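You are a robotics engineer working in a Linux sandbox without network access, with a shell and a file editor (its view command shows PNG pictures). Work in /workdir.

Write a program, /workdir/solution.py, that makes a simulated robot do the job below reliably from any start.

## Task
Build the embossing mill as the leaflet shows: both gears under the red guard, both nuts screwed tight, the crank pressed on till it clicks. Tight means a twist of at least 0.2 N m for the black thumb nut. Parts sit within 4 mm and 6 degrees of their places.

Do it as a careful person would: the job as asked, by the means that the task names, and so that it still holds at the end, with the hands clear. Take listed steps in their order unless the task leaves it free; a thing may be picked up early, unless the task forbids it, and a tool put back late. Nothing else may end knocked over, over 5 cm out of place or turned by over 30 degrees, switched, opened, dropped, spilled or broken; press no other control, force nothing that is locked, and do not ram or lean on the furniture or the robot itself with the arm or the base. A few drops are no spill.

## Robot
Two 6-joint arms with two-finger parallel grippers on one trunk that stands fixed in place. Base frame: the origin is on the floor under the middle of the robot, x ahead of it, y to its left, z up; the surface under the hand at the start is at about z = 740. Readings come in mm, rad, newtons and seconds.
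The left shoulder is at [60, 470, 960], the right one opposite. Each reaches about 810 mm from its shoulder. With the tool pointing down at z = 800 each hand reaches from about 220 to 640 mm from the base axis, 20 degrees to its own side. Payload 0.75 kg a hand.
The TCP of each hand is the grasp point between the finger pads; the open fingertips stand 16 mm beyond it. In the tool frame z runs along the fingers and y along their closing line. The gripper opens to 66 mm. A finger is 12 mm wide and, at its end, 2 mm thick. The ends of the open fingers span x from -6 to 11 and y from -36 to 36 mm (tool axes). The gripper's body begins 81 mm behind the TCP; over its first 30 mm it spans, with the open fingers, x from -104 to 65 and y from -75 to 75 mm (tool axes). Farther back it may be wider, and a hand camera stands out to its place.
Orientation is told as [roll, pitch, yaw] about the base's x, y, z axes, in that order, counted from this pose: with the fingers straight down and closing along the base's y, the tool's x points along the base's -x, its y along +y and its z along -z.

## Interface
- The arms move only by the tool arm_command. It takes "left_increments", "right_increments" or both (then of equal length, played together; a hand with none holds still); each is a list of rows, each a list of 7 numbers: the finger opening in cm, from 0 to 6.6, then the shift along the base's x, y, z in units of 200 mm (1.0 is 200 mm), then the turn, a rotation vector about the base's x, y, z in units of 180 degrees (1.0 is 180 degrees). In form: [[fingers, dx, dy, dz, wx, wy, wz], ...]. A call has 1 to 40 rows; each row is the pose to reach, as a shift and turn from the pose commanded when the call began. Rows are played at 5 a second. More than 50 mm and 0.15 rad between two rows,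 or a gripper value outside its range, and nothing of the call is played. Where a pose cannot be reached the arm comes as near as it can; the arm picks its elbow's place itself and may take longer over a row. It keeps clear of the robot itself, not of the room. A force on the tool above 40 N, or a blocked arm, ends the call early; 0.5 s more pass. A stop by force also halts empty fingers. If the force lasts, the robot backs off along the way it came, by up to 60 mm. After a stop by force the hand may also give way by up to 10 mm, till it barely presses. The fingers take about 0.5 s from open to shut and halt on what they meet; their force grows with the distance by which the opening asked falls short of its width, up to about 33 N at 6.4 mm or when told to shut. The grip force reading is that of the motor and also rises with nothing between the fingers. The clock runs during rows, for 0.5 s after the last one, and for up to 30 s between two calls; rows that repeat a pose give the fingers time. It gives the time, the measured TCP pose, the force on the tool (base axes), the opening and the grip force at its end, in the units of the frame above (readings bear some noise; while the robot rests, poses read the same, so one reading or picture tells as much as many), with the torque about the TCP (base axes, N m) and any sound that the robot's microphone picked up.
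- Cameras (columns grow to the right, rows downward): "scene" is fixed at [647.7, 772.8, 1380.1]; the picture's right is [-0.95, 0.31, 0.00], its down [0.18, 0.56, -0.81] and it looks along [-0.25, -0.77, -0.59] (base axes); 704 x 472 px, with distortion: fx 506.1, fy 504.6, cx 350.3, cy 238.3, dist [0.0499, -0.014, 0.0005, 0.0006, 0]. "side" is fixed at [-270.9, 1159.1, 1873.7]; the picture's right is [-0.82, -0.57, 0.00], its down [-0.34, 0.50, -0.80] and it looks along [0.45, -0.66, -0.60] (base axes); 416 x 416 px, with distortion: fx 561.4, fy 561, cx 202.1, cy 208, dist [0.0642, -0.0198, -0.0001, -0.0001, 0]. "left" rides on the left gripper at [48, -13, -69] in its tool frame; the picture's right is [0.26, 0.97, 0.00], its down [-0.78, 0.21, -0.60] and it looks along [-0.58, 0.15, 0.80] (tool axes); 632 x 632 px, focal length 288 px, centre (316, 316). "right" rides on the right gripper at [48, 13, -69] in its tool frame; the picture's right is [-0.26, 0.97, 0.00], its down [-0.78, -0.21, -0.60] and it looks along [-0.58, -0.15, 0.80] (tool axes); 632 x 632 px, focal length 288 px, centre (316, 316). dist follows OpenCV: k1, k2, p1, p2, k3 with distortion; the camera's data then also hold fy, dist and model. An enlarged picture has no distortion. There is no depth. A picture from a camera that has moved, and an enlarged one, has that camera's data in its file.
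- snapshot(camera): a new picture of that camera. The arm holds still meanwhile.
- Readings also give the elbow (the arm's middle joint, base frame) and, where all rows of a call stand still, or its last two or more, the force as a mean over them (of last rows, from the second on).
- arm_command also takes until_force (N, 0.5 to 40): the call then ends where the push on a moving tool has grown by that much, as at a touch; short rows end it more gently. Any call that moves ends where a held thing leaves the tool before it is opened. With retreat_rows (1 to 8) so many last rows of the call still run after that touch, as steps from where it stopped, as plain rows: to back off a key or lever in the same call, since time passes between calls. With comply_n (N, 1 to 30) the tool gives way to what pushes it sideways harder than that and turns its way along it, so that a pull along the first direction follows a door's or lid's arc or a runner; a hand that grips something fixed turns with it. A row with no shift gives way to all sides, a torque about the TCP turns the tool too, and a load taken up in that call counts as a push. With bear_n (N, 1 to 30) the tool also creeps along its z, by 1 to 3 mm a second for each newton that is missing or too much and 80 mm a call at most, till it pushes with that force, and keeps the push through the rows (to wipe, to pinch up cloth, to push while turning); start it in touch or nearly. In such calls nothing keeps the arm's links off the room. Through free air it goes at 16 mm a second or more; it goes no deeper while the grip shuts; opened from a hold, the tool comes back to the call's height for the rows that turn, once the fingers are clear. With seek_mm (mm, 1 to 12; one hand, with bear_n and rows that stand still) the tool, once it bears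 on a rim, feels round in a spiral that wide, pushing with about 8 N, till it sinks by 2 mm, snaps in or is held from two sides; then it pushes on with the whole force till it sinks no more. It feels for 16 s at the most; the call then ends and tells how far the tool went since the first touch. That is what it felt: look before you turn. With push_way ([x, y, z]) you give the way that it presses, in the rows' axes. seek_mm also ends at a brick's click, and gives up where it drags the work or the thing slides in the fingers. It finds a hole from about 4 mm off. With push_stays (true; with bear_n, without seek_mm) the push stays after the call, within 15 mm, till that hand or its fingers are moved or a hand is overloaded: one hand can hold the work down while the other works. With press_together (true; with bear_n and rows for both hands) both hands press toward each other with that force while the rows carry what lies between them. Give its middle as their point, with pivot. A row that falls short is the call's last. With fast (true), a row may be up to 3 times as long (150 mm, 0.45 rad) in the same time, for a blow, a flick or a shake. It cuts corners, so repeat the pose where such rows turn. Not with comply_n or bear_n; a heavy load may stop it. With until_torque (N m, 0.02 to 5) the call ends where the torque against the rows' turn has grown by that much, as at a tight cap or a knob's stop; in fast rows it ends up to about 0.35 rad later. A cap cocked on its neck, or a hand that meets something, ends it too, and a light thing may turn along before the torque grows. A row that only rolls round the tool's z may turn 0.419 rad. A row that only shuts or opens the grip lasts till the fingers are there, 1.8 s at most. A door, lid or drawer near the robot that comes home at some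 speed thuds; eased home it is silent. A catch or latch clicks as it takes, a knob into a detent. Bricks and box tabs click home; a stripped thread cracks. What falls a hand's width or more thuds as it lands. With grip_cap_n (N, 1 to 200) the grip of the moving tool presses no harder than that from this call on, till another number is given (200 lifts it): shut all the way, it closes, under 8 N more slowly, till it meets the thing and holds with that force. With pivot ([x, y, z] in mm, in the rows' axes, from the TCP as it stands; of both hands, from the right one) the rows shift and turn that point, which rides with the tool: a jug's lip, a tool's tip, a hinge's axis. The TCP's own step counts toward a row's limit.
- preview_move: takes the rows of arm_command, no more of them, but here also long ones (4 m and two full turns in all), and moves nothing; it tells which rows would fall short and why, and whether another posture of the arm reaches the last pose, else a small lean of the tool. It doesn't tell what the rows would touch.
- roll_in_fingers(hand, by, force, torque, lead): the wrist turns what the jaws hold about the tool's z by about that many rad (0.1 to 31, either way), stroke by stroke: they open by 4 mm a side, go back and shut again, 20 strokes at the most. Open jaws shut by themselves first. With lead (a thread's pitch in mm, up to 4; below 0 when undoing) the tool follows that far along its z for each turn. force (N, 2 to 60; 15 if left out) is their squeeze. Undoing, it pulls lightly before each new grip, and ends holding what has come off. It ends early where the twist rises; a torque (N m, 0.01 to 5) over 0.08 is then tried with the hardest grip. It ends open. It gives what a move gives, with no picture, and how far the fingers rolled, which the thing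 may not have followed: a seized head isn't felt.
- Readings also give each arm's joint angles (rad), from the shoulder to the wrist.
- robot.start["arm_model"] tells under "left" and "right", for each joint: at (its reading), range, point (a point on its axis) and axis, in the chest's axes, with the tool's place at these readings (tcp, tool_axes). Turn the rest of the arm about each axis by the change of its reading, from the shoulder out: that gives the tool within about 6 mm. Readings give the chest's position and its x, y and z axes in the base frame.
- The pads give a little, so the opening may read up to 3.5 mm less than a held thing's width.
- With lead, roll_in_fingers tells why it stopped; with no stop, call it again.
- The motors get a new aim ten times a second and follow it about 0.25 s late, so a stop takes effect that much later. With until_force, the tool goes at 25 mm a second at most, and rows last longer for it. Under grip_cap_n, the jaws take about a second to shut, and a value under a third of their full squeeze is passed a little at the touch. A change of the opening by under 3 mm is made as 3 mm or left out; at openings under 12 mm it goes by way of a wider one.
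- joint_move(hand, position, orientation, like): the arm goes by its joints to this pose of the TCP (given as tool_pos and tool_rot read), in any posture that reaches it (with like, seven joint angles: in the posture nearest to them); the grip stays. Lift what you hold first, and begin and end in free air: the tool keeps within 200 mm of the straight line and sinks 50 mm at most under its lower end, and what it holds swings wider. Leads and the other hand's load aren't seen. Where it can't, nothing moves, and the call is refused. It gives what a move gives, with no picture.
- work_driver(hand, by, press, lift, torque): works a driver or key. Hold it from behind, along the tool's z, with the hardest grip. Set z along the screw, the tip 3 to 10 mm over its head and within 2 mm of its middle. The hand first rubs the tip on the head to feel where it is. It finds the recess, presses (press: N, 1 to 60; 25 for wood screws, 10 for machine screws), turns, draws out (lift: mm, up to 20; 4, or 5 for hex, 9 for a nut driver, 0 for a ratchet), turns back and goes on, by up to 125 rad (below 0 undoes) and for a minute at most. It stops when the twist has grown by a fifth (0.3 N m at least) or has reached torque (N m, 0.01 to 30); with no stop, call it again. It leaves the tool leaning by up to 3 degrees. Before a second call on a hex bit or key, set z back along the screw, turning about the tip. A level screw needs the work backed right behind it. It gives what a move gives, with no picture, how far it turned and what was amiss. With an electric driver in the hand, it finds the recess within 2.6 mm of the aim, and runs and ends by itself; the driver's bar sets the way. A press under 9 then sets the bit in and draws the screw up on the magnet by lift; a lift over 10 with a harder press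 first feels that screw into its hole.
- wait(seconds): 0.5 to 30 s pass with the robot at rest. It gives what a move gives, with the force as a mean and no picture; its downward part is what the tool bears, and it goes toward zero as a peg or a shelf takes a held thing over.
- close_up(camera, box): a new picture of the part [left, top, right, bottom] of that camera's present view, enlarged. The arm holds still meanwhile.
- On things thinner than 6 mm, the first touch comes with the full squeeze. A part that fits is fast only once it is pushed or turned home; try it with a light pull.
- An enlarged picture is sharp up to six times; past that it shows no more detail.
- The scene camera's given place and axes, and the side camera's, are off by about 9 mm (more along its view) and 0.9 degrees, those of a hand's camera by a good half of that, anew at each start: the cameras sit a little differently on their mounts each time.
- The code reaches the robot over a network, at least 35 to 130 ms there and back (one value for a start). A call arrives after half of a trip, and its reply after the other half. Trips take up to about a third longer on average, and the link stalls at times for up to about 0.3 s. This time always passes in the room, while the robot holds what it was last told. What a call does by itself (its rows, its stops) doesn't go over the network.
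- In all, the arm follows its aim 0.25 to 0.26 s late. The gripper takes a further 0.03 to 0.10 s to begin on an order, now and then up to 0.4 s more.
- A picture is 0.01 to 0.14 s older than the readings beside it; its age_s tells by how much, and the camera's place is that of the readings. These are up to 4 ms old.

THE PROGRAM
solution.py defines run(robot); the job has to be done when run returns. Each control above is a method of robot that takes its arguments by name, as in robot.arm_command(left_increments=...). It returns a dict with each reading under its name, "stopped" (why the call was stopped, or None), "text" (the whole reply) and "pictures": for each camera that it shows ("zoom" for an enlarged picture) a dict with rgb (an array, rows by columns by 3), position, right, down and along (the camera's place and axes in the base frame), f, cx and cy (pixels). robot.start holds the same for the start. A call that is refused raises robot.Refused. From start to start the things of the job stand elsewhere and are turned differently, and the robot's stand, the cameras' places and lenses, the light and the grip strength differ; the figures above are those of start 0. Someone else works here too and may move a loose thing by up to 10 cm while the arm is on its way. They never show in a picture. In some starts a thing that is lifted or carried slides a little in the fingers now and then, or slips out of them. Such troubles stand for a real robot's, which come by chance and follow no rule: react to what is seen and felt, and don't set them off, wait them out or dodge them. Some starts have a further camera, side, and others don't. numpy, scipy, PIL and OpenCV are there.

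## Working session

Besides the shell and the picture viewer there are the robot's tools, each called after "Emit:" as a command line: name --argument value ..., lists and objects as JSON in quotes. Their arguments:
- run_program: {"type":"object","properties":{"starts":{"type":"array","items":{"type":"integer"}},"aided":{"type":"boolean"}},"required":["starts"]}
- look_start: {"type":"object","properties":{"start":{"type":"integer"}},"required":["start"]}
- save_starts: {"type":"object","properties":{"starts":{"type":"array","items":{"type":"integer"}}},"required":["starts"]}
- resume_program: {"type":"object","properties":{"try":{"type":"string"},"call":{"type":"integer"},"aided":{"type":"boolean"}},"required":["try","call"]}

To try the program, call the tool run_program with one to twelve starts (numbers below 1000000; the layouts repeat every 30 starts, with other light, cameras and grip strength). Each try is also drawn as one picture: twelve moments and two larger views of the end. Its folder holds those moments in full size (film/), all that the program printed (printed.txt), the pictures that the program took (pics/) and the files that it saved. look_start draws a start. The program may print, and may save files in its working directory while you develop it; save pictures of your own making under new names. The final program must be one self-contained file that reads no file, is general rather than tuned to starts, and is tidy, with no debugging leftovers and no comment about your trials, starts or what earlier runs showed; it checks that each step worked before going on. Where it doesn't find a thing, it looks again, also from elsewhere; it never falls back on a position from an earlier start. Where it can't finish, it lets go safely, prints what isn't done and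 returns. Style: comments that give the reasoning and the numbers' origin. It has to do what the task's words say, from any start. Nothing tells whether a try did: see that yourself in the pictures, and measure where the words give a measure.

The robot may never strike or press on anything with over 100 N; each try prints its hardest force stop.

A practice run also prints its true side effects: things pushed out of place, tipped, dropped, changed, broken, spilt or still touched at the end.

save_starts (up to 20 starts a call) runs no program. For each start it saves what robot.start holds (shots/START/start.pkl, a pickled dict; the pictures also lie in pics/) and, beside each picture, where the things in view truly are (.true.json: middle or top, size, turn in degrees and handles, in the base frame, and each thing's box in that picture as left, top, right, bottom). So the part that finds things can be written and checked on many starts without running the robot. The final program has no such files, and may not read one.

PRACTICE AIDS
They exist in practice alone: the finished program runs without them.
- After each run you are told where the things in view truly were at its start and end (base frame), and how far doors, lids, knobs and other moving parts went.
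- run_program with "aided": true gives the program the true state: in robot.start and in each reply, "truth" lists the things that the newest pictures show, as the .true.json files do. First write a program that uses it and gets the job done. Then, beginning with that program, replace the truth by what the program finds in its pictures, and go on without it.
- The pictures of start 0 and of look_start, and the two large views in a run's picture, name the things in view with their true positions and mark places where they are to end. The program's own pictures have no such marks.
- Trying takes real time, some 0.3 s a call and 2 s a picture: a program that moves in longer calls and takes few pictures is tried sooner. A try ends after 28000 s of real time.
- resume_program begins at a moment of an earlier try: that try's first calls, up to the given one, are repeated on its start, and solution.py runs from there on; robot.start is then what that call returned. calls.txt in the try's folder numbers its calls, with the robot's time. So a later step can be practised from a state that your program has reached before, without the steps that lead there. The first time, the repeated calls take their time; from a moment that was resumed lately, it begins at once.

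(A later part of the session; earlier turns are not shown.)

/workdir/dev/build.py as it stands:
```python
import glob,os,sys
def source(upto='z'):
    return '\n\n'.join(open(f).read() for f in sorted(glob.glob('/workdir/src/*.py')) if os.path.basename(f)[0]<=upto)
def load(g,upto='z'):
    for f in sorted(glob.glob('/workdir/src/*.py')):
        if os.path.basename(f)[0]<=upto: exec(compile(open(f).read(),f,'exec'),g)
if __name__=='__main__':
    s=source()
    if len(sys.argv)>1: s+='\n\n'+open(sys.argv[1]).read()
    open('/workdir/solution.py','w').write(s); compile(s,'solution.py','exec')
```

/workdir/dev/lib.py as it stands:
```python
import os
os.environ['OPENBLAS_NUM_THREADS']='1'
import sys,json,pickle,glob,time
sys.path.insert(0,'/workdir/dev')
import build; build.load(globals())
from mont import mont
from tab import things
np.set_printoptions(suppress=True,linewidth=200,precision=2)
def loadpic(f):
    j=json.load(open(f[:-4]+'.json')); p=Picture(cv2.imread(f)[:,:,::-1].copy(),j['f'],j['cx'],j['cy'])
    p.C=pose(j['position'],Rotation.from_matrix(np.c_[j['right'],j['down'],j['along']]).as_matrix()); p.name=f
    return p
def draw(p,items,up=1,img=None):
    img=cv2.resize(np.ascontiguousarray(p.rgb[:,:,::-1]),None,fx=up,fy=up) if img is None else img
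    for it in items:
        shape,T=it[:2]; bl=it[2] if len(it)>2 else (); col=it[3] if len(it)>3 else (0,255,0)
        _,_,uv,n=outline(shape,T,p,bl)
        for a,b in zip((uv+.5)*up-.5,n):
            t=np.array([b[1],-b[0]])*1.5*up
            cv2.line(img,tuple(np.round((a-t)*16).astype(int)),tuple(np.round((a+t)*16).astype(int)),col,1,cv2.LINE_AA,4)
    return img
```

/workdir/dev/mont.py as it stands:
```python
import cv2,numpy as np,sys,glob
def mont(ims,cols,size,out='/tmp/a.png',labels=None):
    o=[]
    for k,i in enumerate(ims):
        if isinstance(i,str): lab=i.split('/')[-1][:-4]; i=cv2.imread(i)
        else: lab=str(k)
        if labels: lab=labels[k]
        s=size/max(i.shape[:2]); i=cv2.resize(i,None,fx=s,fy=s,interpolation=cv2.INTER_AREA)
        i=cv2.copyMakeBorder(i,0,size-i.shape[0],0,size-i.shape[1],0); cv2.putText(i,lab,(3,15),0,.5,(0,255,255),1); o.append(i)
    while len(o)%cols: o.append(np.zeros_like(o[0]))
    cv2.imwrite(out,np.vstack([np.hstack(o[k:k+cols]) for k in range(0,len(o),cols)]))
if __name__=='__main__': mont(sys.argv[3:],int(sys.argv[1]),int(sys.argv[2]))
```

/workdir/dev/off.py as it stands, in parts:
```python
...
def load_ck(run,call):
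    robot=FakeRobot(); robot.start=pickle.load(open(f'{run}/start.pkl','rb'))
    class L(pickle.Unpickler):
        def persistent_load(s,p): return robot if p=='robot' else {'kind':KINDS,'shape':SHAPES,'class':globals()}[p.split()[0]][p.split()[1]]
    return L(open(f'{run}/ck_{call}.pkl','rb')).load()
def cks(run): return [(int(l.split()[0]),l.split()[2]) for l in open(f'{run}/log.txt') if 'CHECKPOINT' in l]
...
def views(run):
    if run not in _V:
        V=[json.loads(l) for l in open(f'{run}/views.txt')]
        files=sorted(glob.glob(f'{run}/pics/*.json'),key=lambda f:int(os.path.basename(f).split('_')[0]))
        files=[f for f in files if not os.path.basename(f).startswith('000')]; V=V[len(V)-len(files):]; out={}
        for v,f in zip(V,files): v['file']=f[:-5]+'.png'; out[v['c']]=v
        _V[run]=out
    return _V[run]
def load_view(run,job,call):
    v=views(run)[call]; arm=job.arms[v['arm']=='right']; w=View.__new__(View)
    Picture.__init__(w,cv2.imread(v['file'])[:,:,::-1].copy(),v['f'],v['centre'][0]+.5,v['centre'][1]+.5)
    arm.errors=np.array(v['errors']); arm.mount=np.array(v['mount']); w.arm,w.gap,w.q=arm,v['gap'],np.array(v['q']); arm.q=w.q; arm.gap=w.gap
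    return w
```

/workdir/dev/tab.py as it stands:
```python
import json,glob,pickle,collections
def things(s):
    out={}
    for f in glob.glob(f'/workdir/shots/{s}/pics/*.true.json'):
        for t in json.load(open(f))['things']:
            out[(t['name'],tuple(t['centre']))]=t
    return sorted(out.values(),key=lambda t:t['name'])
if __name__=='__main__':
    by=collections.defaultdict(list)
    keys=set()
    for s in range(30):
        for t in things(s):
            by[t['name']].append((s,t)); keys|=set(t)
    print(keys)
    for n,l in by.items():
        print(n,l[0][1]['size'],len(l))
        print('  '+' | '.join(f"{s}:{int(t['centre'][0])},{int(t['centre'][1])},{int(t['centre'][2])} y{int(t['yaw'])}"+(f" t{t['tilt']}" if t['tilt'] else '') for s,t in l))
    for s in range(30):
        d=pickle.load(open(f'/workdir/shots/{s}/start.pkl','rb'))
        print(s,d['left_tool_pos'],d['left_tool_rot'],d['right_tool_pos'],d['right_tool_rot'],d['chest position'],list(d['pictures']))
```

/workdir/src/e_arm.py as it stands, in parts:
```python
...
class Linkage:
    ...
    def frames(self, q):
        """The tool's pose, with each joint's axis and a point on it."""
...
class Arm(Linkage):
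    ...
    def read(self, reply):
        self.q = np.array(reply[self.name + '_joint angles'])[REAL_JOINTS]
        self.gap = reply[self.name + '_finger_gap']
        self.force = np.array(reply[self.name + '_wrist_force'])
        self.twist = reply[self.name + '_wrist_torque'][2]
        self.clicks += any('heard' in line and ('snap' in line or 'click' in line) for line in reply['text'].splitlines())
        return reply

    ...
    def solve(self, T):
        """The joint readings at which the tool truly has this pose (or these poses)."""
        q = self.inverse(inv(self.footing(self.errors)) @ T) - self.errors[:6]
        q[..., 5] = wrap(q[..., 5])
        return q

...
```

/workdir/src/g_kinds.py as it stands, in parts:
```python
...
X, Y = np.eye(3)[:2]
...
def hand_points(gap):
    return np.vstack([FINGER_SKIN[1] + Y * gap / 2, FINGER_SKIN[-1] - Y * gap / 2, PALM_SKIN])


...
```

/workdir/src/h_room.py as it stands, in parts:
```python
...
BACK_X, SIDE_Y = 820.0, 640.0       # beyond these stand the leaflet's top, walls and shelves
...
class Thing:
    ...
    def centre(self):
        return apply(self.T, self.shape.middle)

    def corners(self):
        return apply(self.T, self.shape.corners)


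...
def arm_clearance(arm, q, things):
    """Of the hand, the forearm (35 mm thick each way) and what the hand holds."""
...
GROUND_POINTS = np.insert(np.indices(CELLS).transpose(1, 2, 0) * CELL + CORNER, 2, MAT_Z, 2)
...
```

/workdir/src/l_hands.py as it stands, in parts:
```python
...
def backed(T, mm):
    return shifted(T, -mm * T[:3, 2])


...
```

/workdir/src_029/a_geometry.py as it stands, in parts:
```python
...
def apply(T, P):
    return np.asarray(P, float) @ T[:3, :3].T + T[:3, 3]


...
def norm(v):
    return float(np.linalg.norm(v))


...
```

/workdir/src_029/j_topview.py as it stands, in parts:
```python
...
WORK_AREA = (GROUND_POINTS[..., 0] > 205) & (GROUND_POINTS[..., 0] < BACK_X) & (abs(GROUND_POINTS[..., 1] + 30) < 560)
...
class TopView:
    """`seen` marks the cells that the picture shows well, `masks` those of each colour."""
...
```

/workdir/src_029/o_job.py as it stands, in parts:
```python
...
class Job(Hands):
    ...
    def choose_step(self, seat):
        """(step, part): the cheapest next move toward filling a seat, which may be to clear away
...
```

```bash
cd /workdir && ls runs/030_start98/pics | head -5; ls runs/030_start98/film | head -20; cat > /tmp/t.py <<'EOF'
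exec(open('/workdir/dev/off.py').read())
run='/workdir/runs/030_start98'; job=load_ck(run,819)
seat=[s for s in job.seats if not s.done][0]
st,part=job.choose_step(seat); arm=st.arm
T=part.T@part.kind.grips[st.grip]; print(st.cost,T[:3,3],T[:3,2],part.centre())
for b in (0,30,50,75):
    q=arm.solve(backed(T,b)); F=arm.frames(q); print(b,q,'elbow',F[2][2],'wrist',F[2][3],arm_clearance(arm,q,job.things))
    H=apply(backed(T,b),hand_points(66)); print('   hand',H.min(0),H.max(0))
for t in job.things:
    if not t.kind: print(t.corners().min(0),t.corners().max(0))
EOF
python3 /tmp/t.py; python3 dev/mont.py 2 700 runs/030_start98/pics/000_scene.png runs/030_start98/pics/000_side.png 2>/dev/null || python3 dev/mont.py 1 700 runs/030_start98/pics/000_scene.png
```

```text
000_left.json
000_left.png
000_right.json
000_right.png
000_scene.json
00_0s.png
01_37s.png
02_131s.png
03_200s.png
04_250s.png
05_349s.png
06_434s.png
07_601s.png
08_742s.png
09_1017s.png
10_1193s.png
11_1372s.png
3.577168606106792 [550.22 468.81 775.49] [ 0.09 -0.47 -0.88] [555.14 440.79 756.01]
0 [-0.2   0.76  1.49  0.63  1.03 -1.94] elbow [ 305.28  519.37 1135.9 ] wrist [533.2  565.24 946.3 ] 3.0
   hand [462.98 418.53 757.02] [620.72 604.01 986.25]
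30 [-0.23  0.71  1.49  0.6   1.09 -1.92] elbow [ 294.26  524.49 1148.93] wrist [530.7  579.49 972.65] 10.966400146484375
   hand [460.4  432.55 783.42] [ 618.13  618.03 1012.65]
50 [-0.25  0.68  1.48  0.59  1.14 -1.91] elbow [ 287.07  527.61 1156.63] wrist [529.02 589.   990.22] 6.620421183481994
   hand [458.67 441.9  801.01] [ 616.41  627.38 1030.24]
75 [-0.27  0.64  1.47  0.57  1.19 -1.9 ] elbow [ 278.42  531.23 1165.14] wrist [ 526.91  600.88 1012.17] 4.116309786815577
   hand [456.52 453.59 823.01] [ 614.25  639.07 1052.24]
[365. 135. 740.] [629. 397. 748.]
[ 367.94 -457.23  740.  ] [ 633.92 -190.55  748.  ]
[569.92 257.91 740.  ] [620.46 379.74 762.  ]
[ 657. -273.  740.] [ 841.11  153.   1000.  ]
```

View /tmp/a.png

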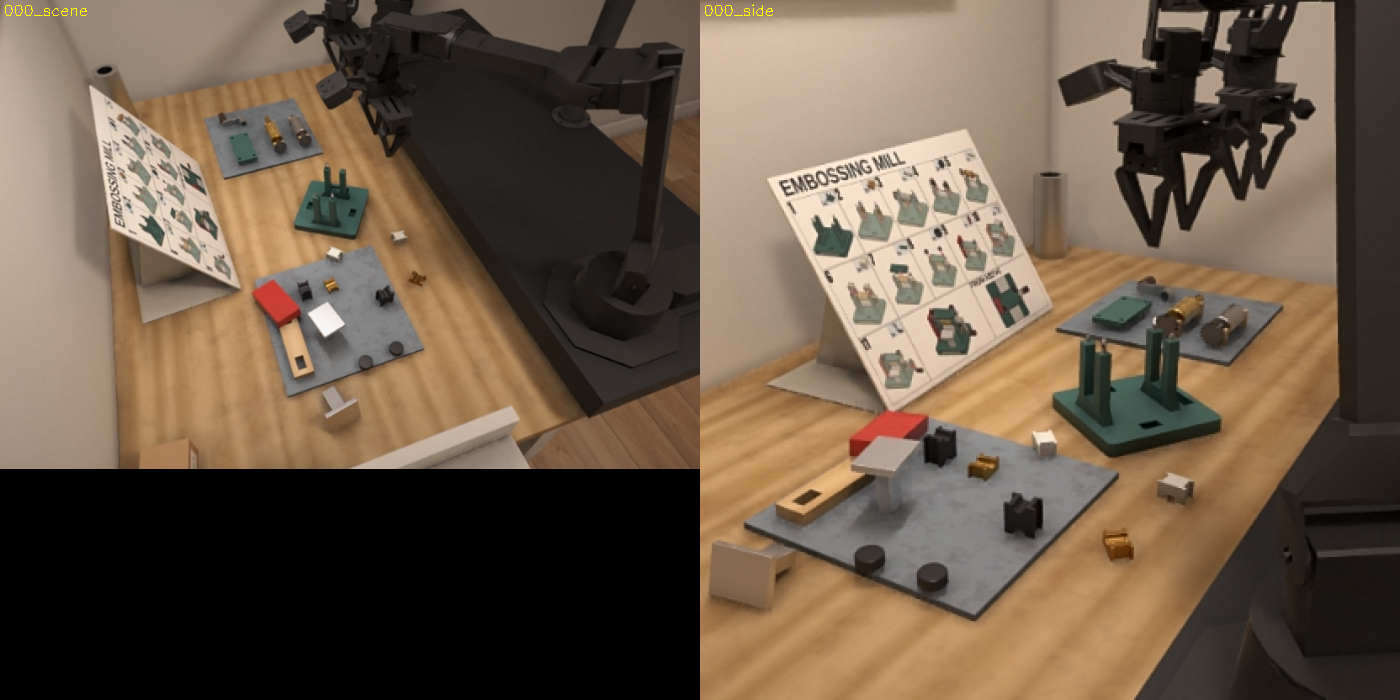

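```bash
cd /workdir && python3 dev/mont.py 5 320 $(for s in 0 1 2 3 4 5 6 7 8 9 10 11 12 13 14 15 16 17 18 19 20 21 22 23 24 25 26 27 28 29; do ls shots/$s/pics/*scene.png; done); cat runs/030_start98/pics/000_scene.json | head -c 600
```

```text
{"position": [621.8, 729.9, 1565.7], "right": [-0.9391, 0.3437, 0.0], "down": [0.2616, 0.7146, -0.6488], "along": [-0.223, -0.6093, -0.7609], "f": 480.3, "cx": 350.3, "cy": 238.3, "fy": 478.9, "dist": [0.0499, -0.014, 0.0005, 0.0006, 0], "model": "radial", "age_s": 0.077}# NOTES (keep up to date)
```

View /tmp/a.png

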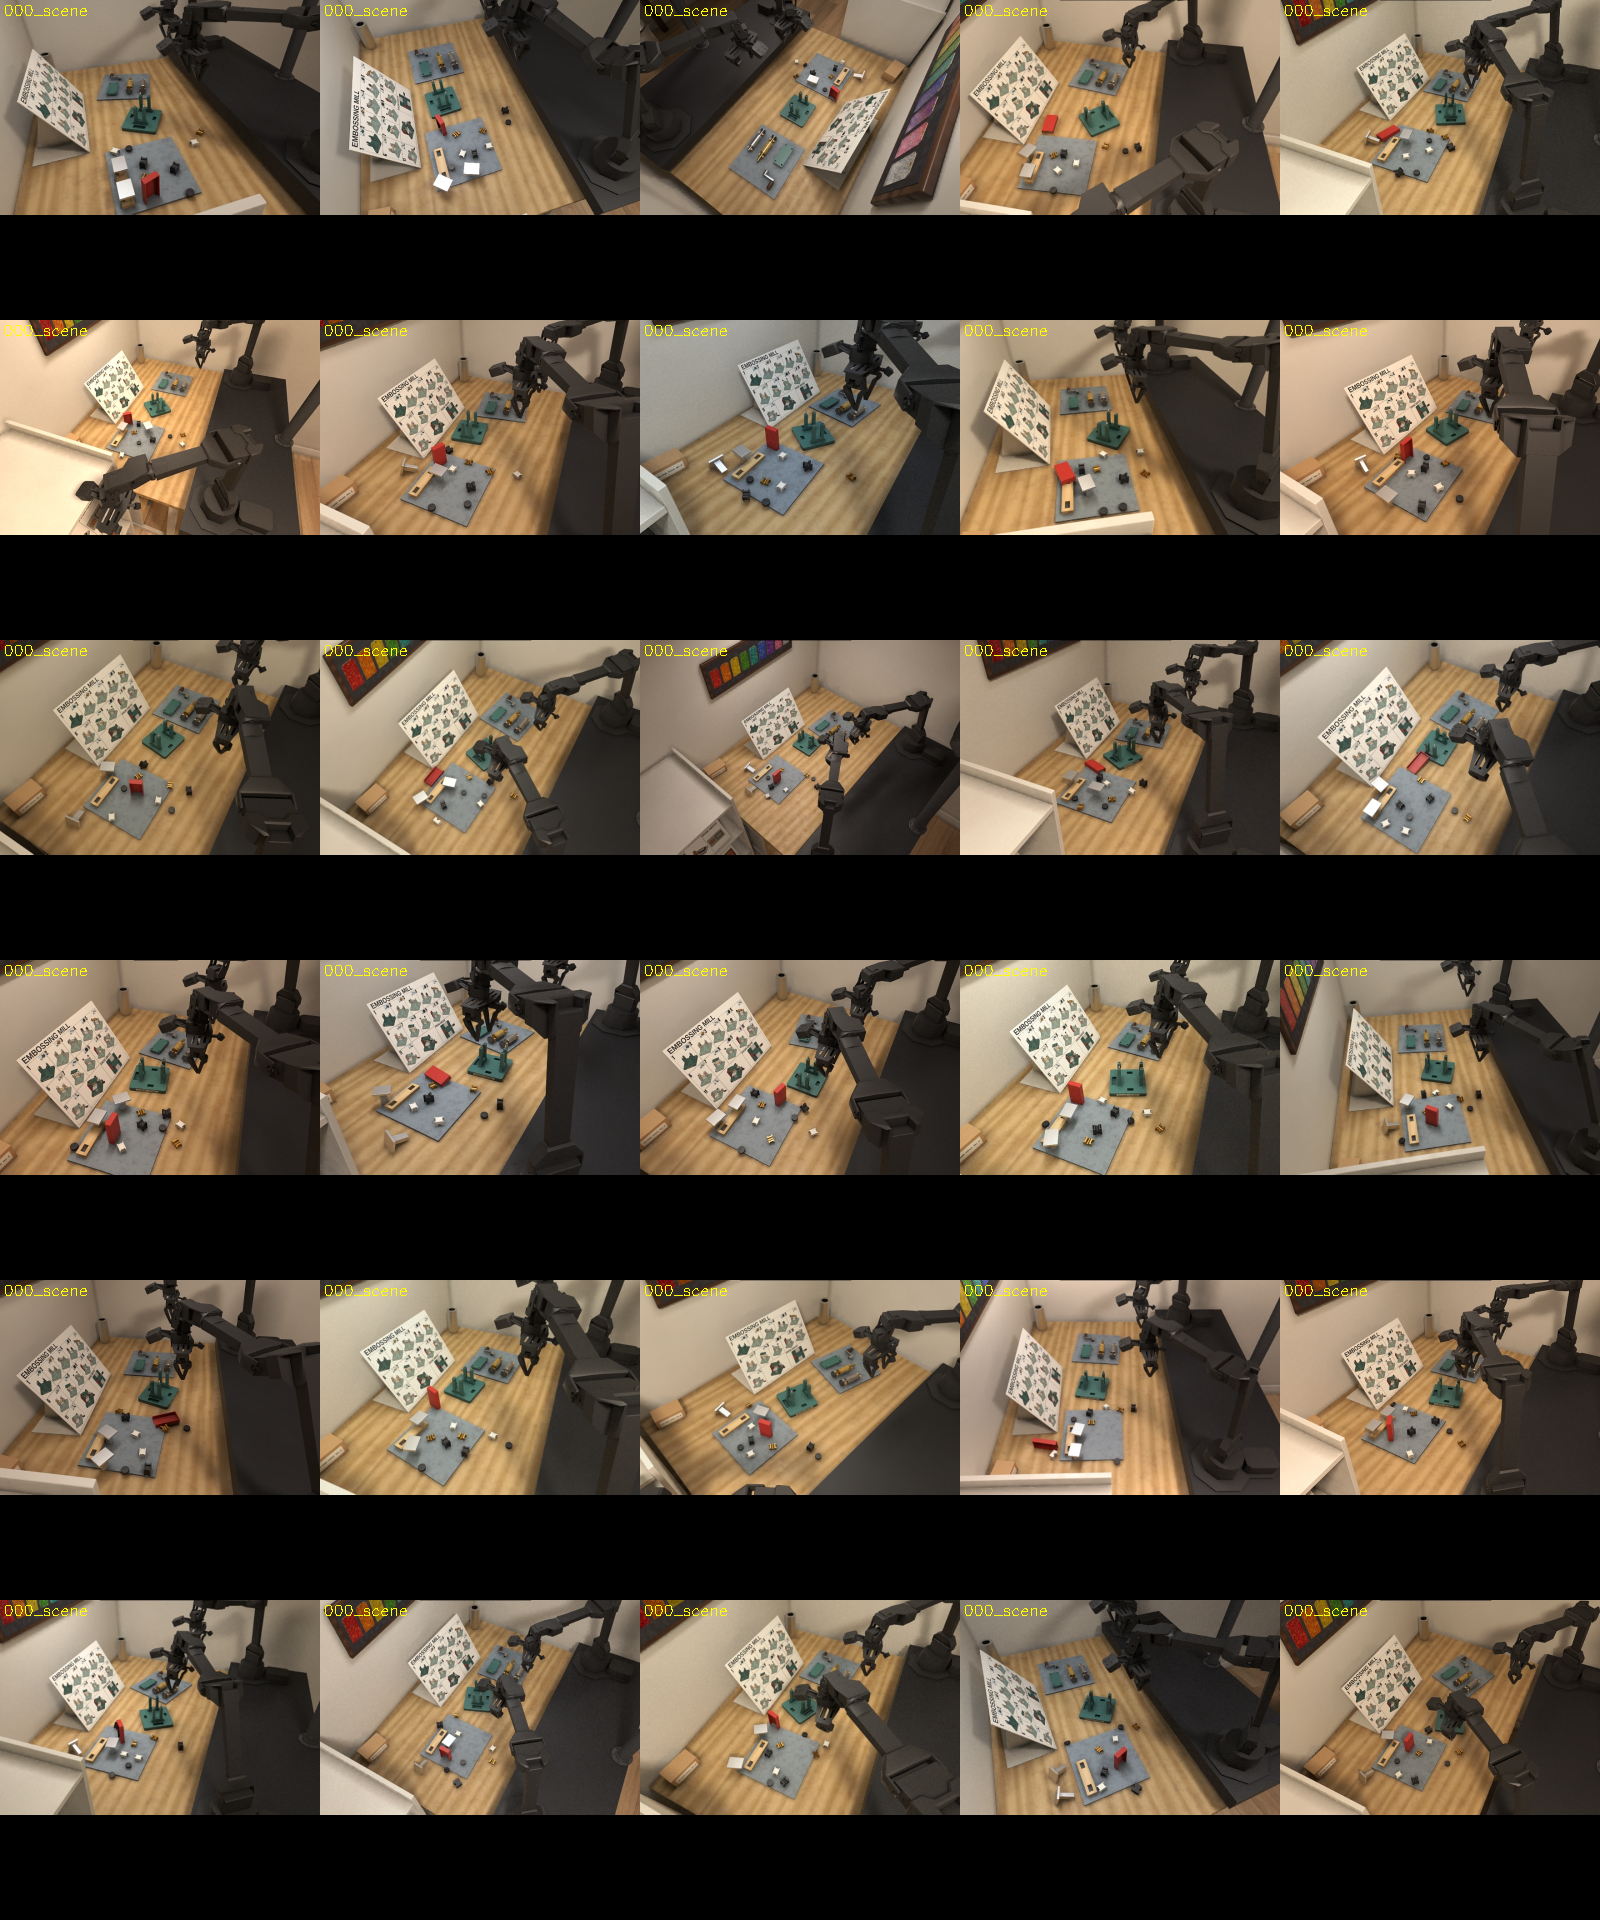

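```bash
cd /workdir && cat > /tmp/t.py <<'EOF'
import json,numpy as np,cv2,glob
obs={'runs/030_start98/pics/000_scene':(520,412)}
for s,p in {0:(265,197),4:(97,162),8:(193,193),13:(96,150),19:(205,188),20:(97,200),24:(63,172),25:(92,168),5:(117,135),23:(95,195)}.items():
    obs[glob.glob(f'shots/{s}/pics/*scene.png')[0][:-4]]=(p[0]*2.2,p[1]*2.2)
R=[]
for f,p in obs.items():
    j=json.load(open(f+'.json')); K=np.array([[j['f'],0,j['cx']],[0,j['fy'],j['cy']],[0,0,1]])
    u=cv2.undistortPoints(np.array([[p]],float),K,np.array(j['dist'],float))[0,0]
    d=np.array(j['right'])*u[0]+np.array(j['down'])*u[1]+np.array(j['along']); d/=np.linalg.norm(d); R.append((np.array(j['position']),d,f))
A=sum(np.eye(3)-np.outer(d,d) for _,d,_ in R); b=sum((np.eye(3)-np.outer(d,d))@c for c,d,_ in R); X=np.linalg.solve(A,b); print(X)
for c,d,f in R: print(f[:16],c,(c+d*(X[2]-c[2])/d[2]).round())
EOF
python3 /tmp/t.py; python3 dev/mont.py 2 800 shots/12/pics/*scene.png shots/5/pics/*scene.png
```

```text
[ 452.02694277  611.02893359 1112.60957255]
runs/030_start98 [ 621.8  729.9 1565.7] [ 413.  623. 1113.]
shots/0/pics/000 [ 647.7  772.8 1380.1] [ 466.  650. 1113.]
shots/4/pics/000 [ 111.6 1009.1 1666.9] [ 433.  624. 1113.]
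shots/8/pics/000 [ 500.4  851.5 1430.4] [ 414.  651. 1113.]
shots/13/pics/00 [  84.7 1057.6 1589.9] [ 449.  638. 1113.]
shots/19/pics/00 [ 638.7  889.7 1704.3] [ 469.  542. 1113.]
shots/20/pics/00 [ 338.4  703.5 1409.5] [ 448.  539. 1113.]
shots/24/pics/00 [   5.7  949.3 1645.4] [ 411.  669. 1113.]
shots/25/pics/00 [ 115.9 1006.9 1627.1] [ 404.  615. 1113.]
shots/5/pics/000 [ 168.7  856.3 1653.3] [ 425.  554. 1113.]
shots/23/pics/00 [ 457.8  971.4 1786. ] [ 613.  627. 1113.]
```

View /tmp/a.png

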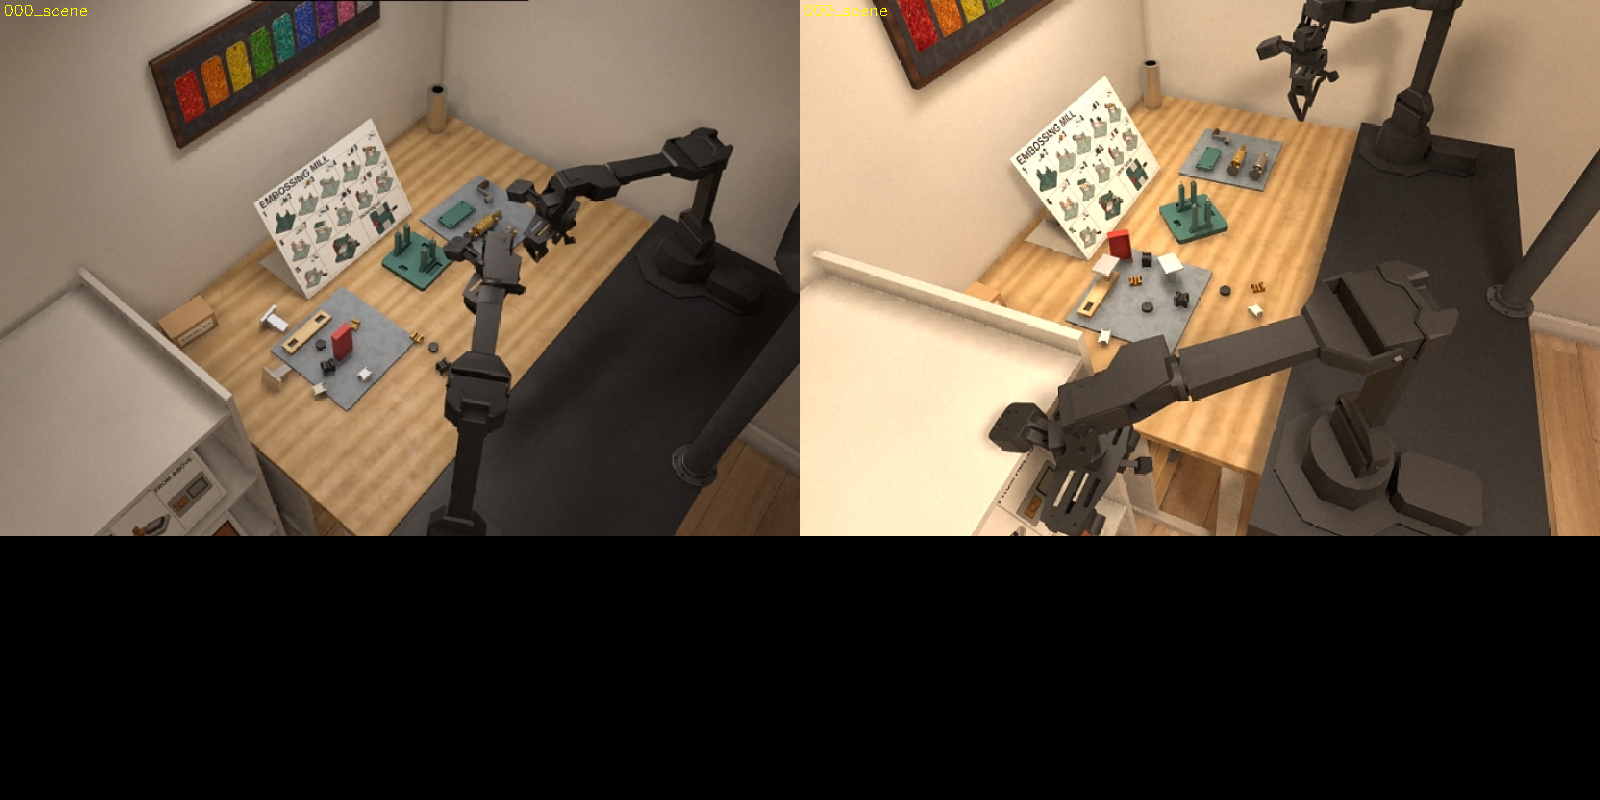

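```bash
cd /workdir && cat > /tmp/t.py <<'EOF'
exec(open('/workdir/dev/off.py').read())
for s in range(30):
    st=pickle.load(open(f'shots/{s}/start.pkl','rb'))
    l,r=st['left_tool_pos'],st['right_tool_pos']
    if abs(l[1])>300 or abs(r[1])>300: print(s,l,st['left_tool_rot'],st['left_joint angles'],r,st['right_tool_rot'])
a=np.array([pickle.load(open(f'shots/{s}/start.pkl','rb'))[k+'_tool_pos'] for s in range(30) for k in('left','right')]); print(a.min(0),a.max(0))
import lib
WORK_AREA[:]=(GROUND_POINTS[...,0]>205)&(GROUND_POINTS[...,0]<BACK_X)
ims=[]
for s in (98,92,93,94,100,102):
    run=f'/workdir/runs/030_start{s}'; c=cks(run)[0][0]; job=load_ck(run,c)
    V=[k for k,v in views(run).items() if k<=c and v['f']<300 and v['arm']=='left']
    wood=0;seen=0
    for k in V:
        t=TopView(load_view(run,job,k)); wood=wood+1.0*t.masks['wood']; seen=seen+1.0*t.seen
    im=np.dstack([seen/len(V),wood/np.maximum(seen,1),wood*0]); im=cv2.resize((im*255).astype(np.uint8)[::-1,325:][:,::-1],None,fx=1.3,fy=1.3); ims.append(im)
    print(s,len(V),[GROUND_POINTS[(wood>0)&(abs(GROUND_POINTS[...,0]-x)<20)][:,1].max() for x in (300,400,450,500,550,600,650,700)])
cv2.imwrite('/tmp/a.png',np.hstack(ims[:4]))
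EOF
python3 /tmp/t.py
```

```text
3 [329.3, 714.1, 1039.8] [-0.022, 0.028, 0.0] [-0.735, 0.038, 0.0, 1.593, -0.002, 1.546, -0.735] [332.3, -121.5, 1007.0] [-0.011, 0.007, 0.001]
5 [353.8, 682.1, 1011.7] [-0.002, -0.001, 0.002] [-0.627, 0.023, 0.0, 1.707, 0.002, 1.414, -0.627] [302.7, -183.6, 1082.4] [-0.009, 0.005, 0.002]
22 [328.4, 712.7, 1005.2] [0.002, 0.002, 0.002] [-0.733, 0.024, 0.0, 1.726, -0.003, 1.393, -0.731] [265.9, -114.7, 1070.5] [-0.009, 0.005, 0.005]
[ 265.9 -294.3 1005.2] [ 422.1  714.1 1138. ]
98 7 [np.float64(648.0), np.float64(648.0), np.float64(586.0), np.float64(584.0), np.float64(590.0), np.float64(590.0), np.float64(592.0), np.float64(592.0)]
92 15 [np.float64(648.0), np.float64(648.0), np.float64(588.0), np.float64(586.0), np.float64(588.0), np.float64(590.0), np.float64(590.0), np.float64(592.0)]
93 5 [np.float64(648.0), np.float64(648.0), np.float64(648.0), np.float64(586.0), np.float64(584.0), np.float64(584.0), np.float64(584.0), np.float64(584.0)]
94 5 [np.float64(648.0), np.float64(648.0), np.float64(648.0), np.float64(590.0), np.float64(590.0), np.float64(592.0), np.float64(592.0), np.float64(594.0)]
100 9 [np.float64(648.0), np.float64(648.0), np.float64(648.0), np.float64(588.0), np.float64(590.0), np.float64(590.0), np.float64(594.0), np.float64(596.0)]
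102 7 [np.float64(648.0), np.float64(648.0), np.float64(648.0), np.float64(648.0), np.float64(550.0), np.float64(550.0), np.float64(550.0), np.float64(550.0)]
```

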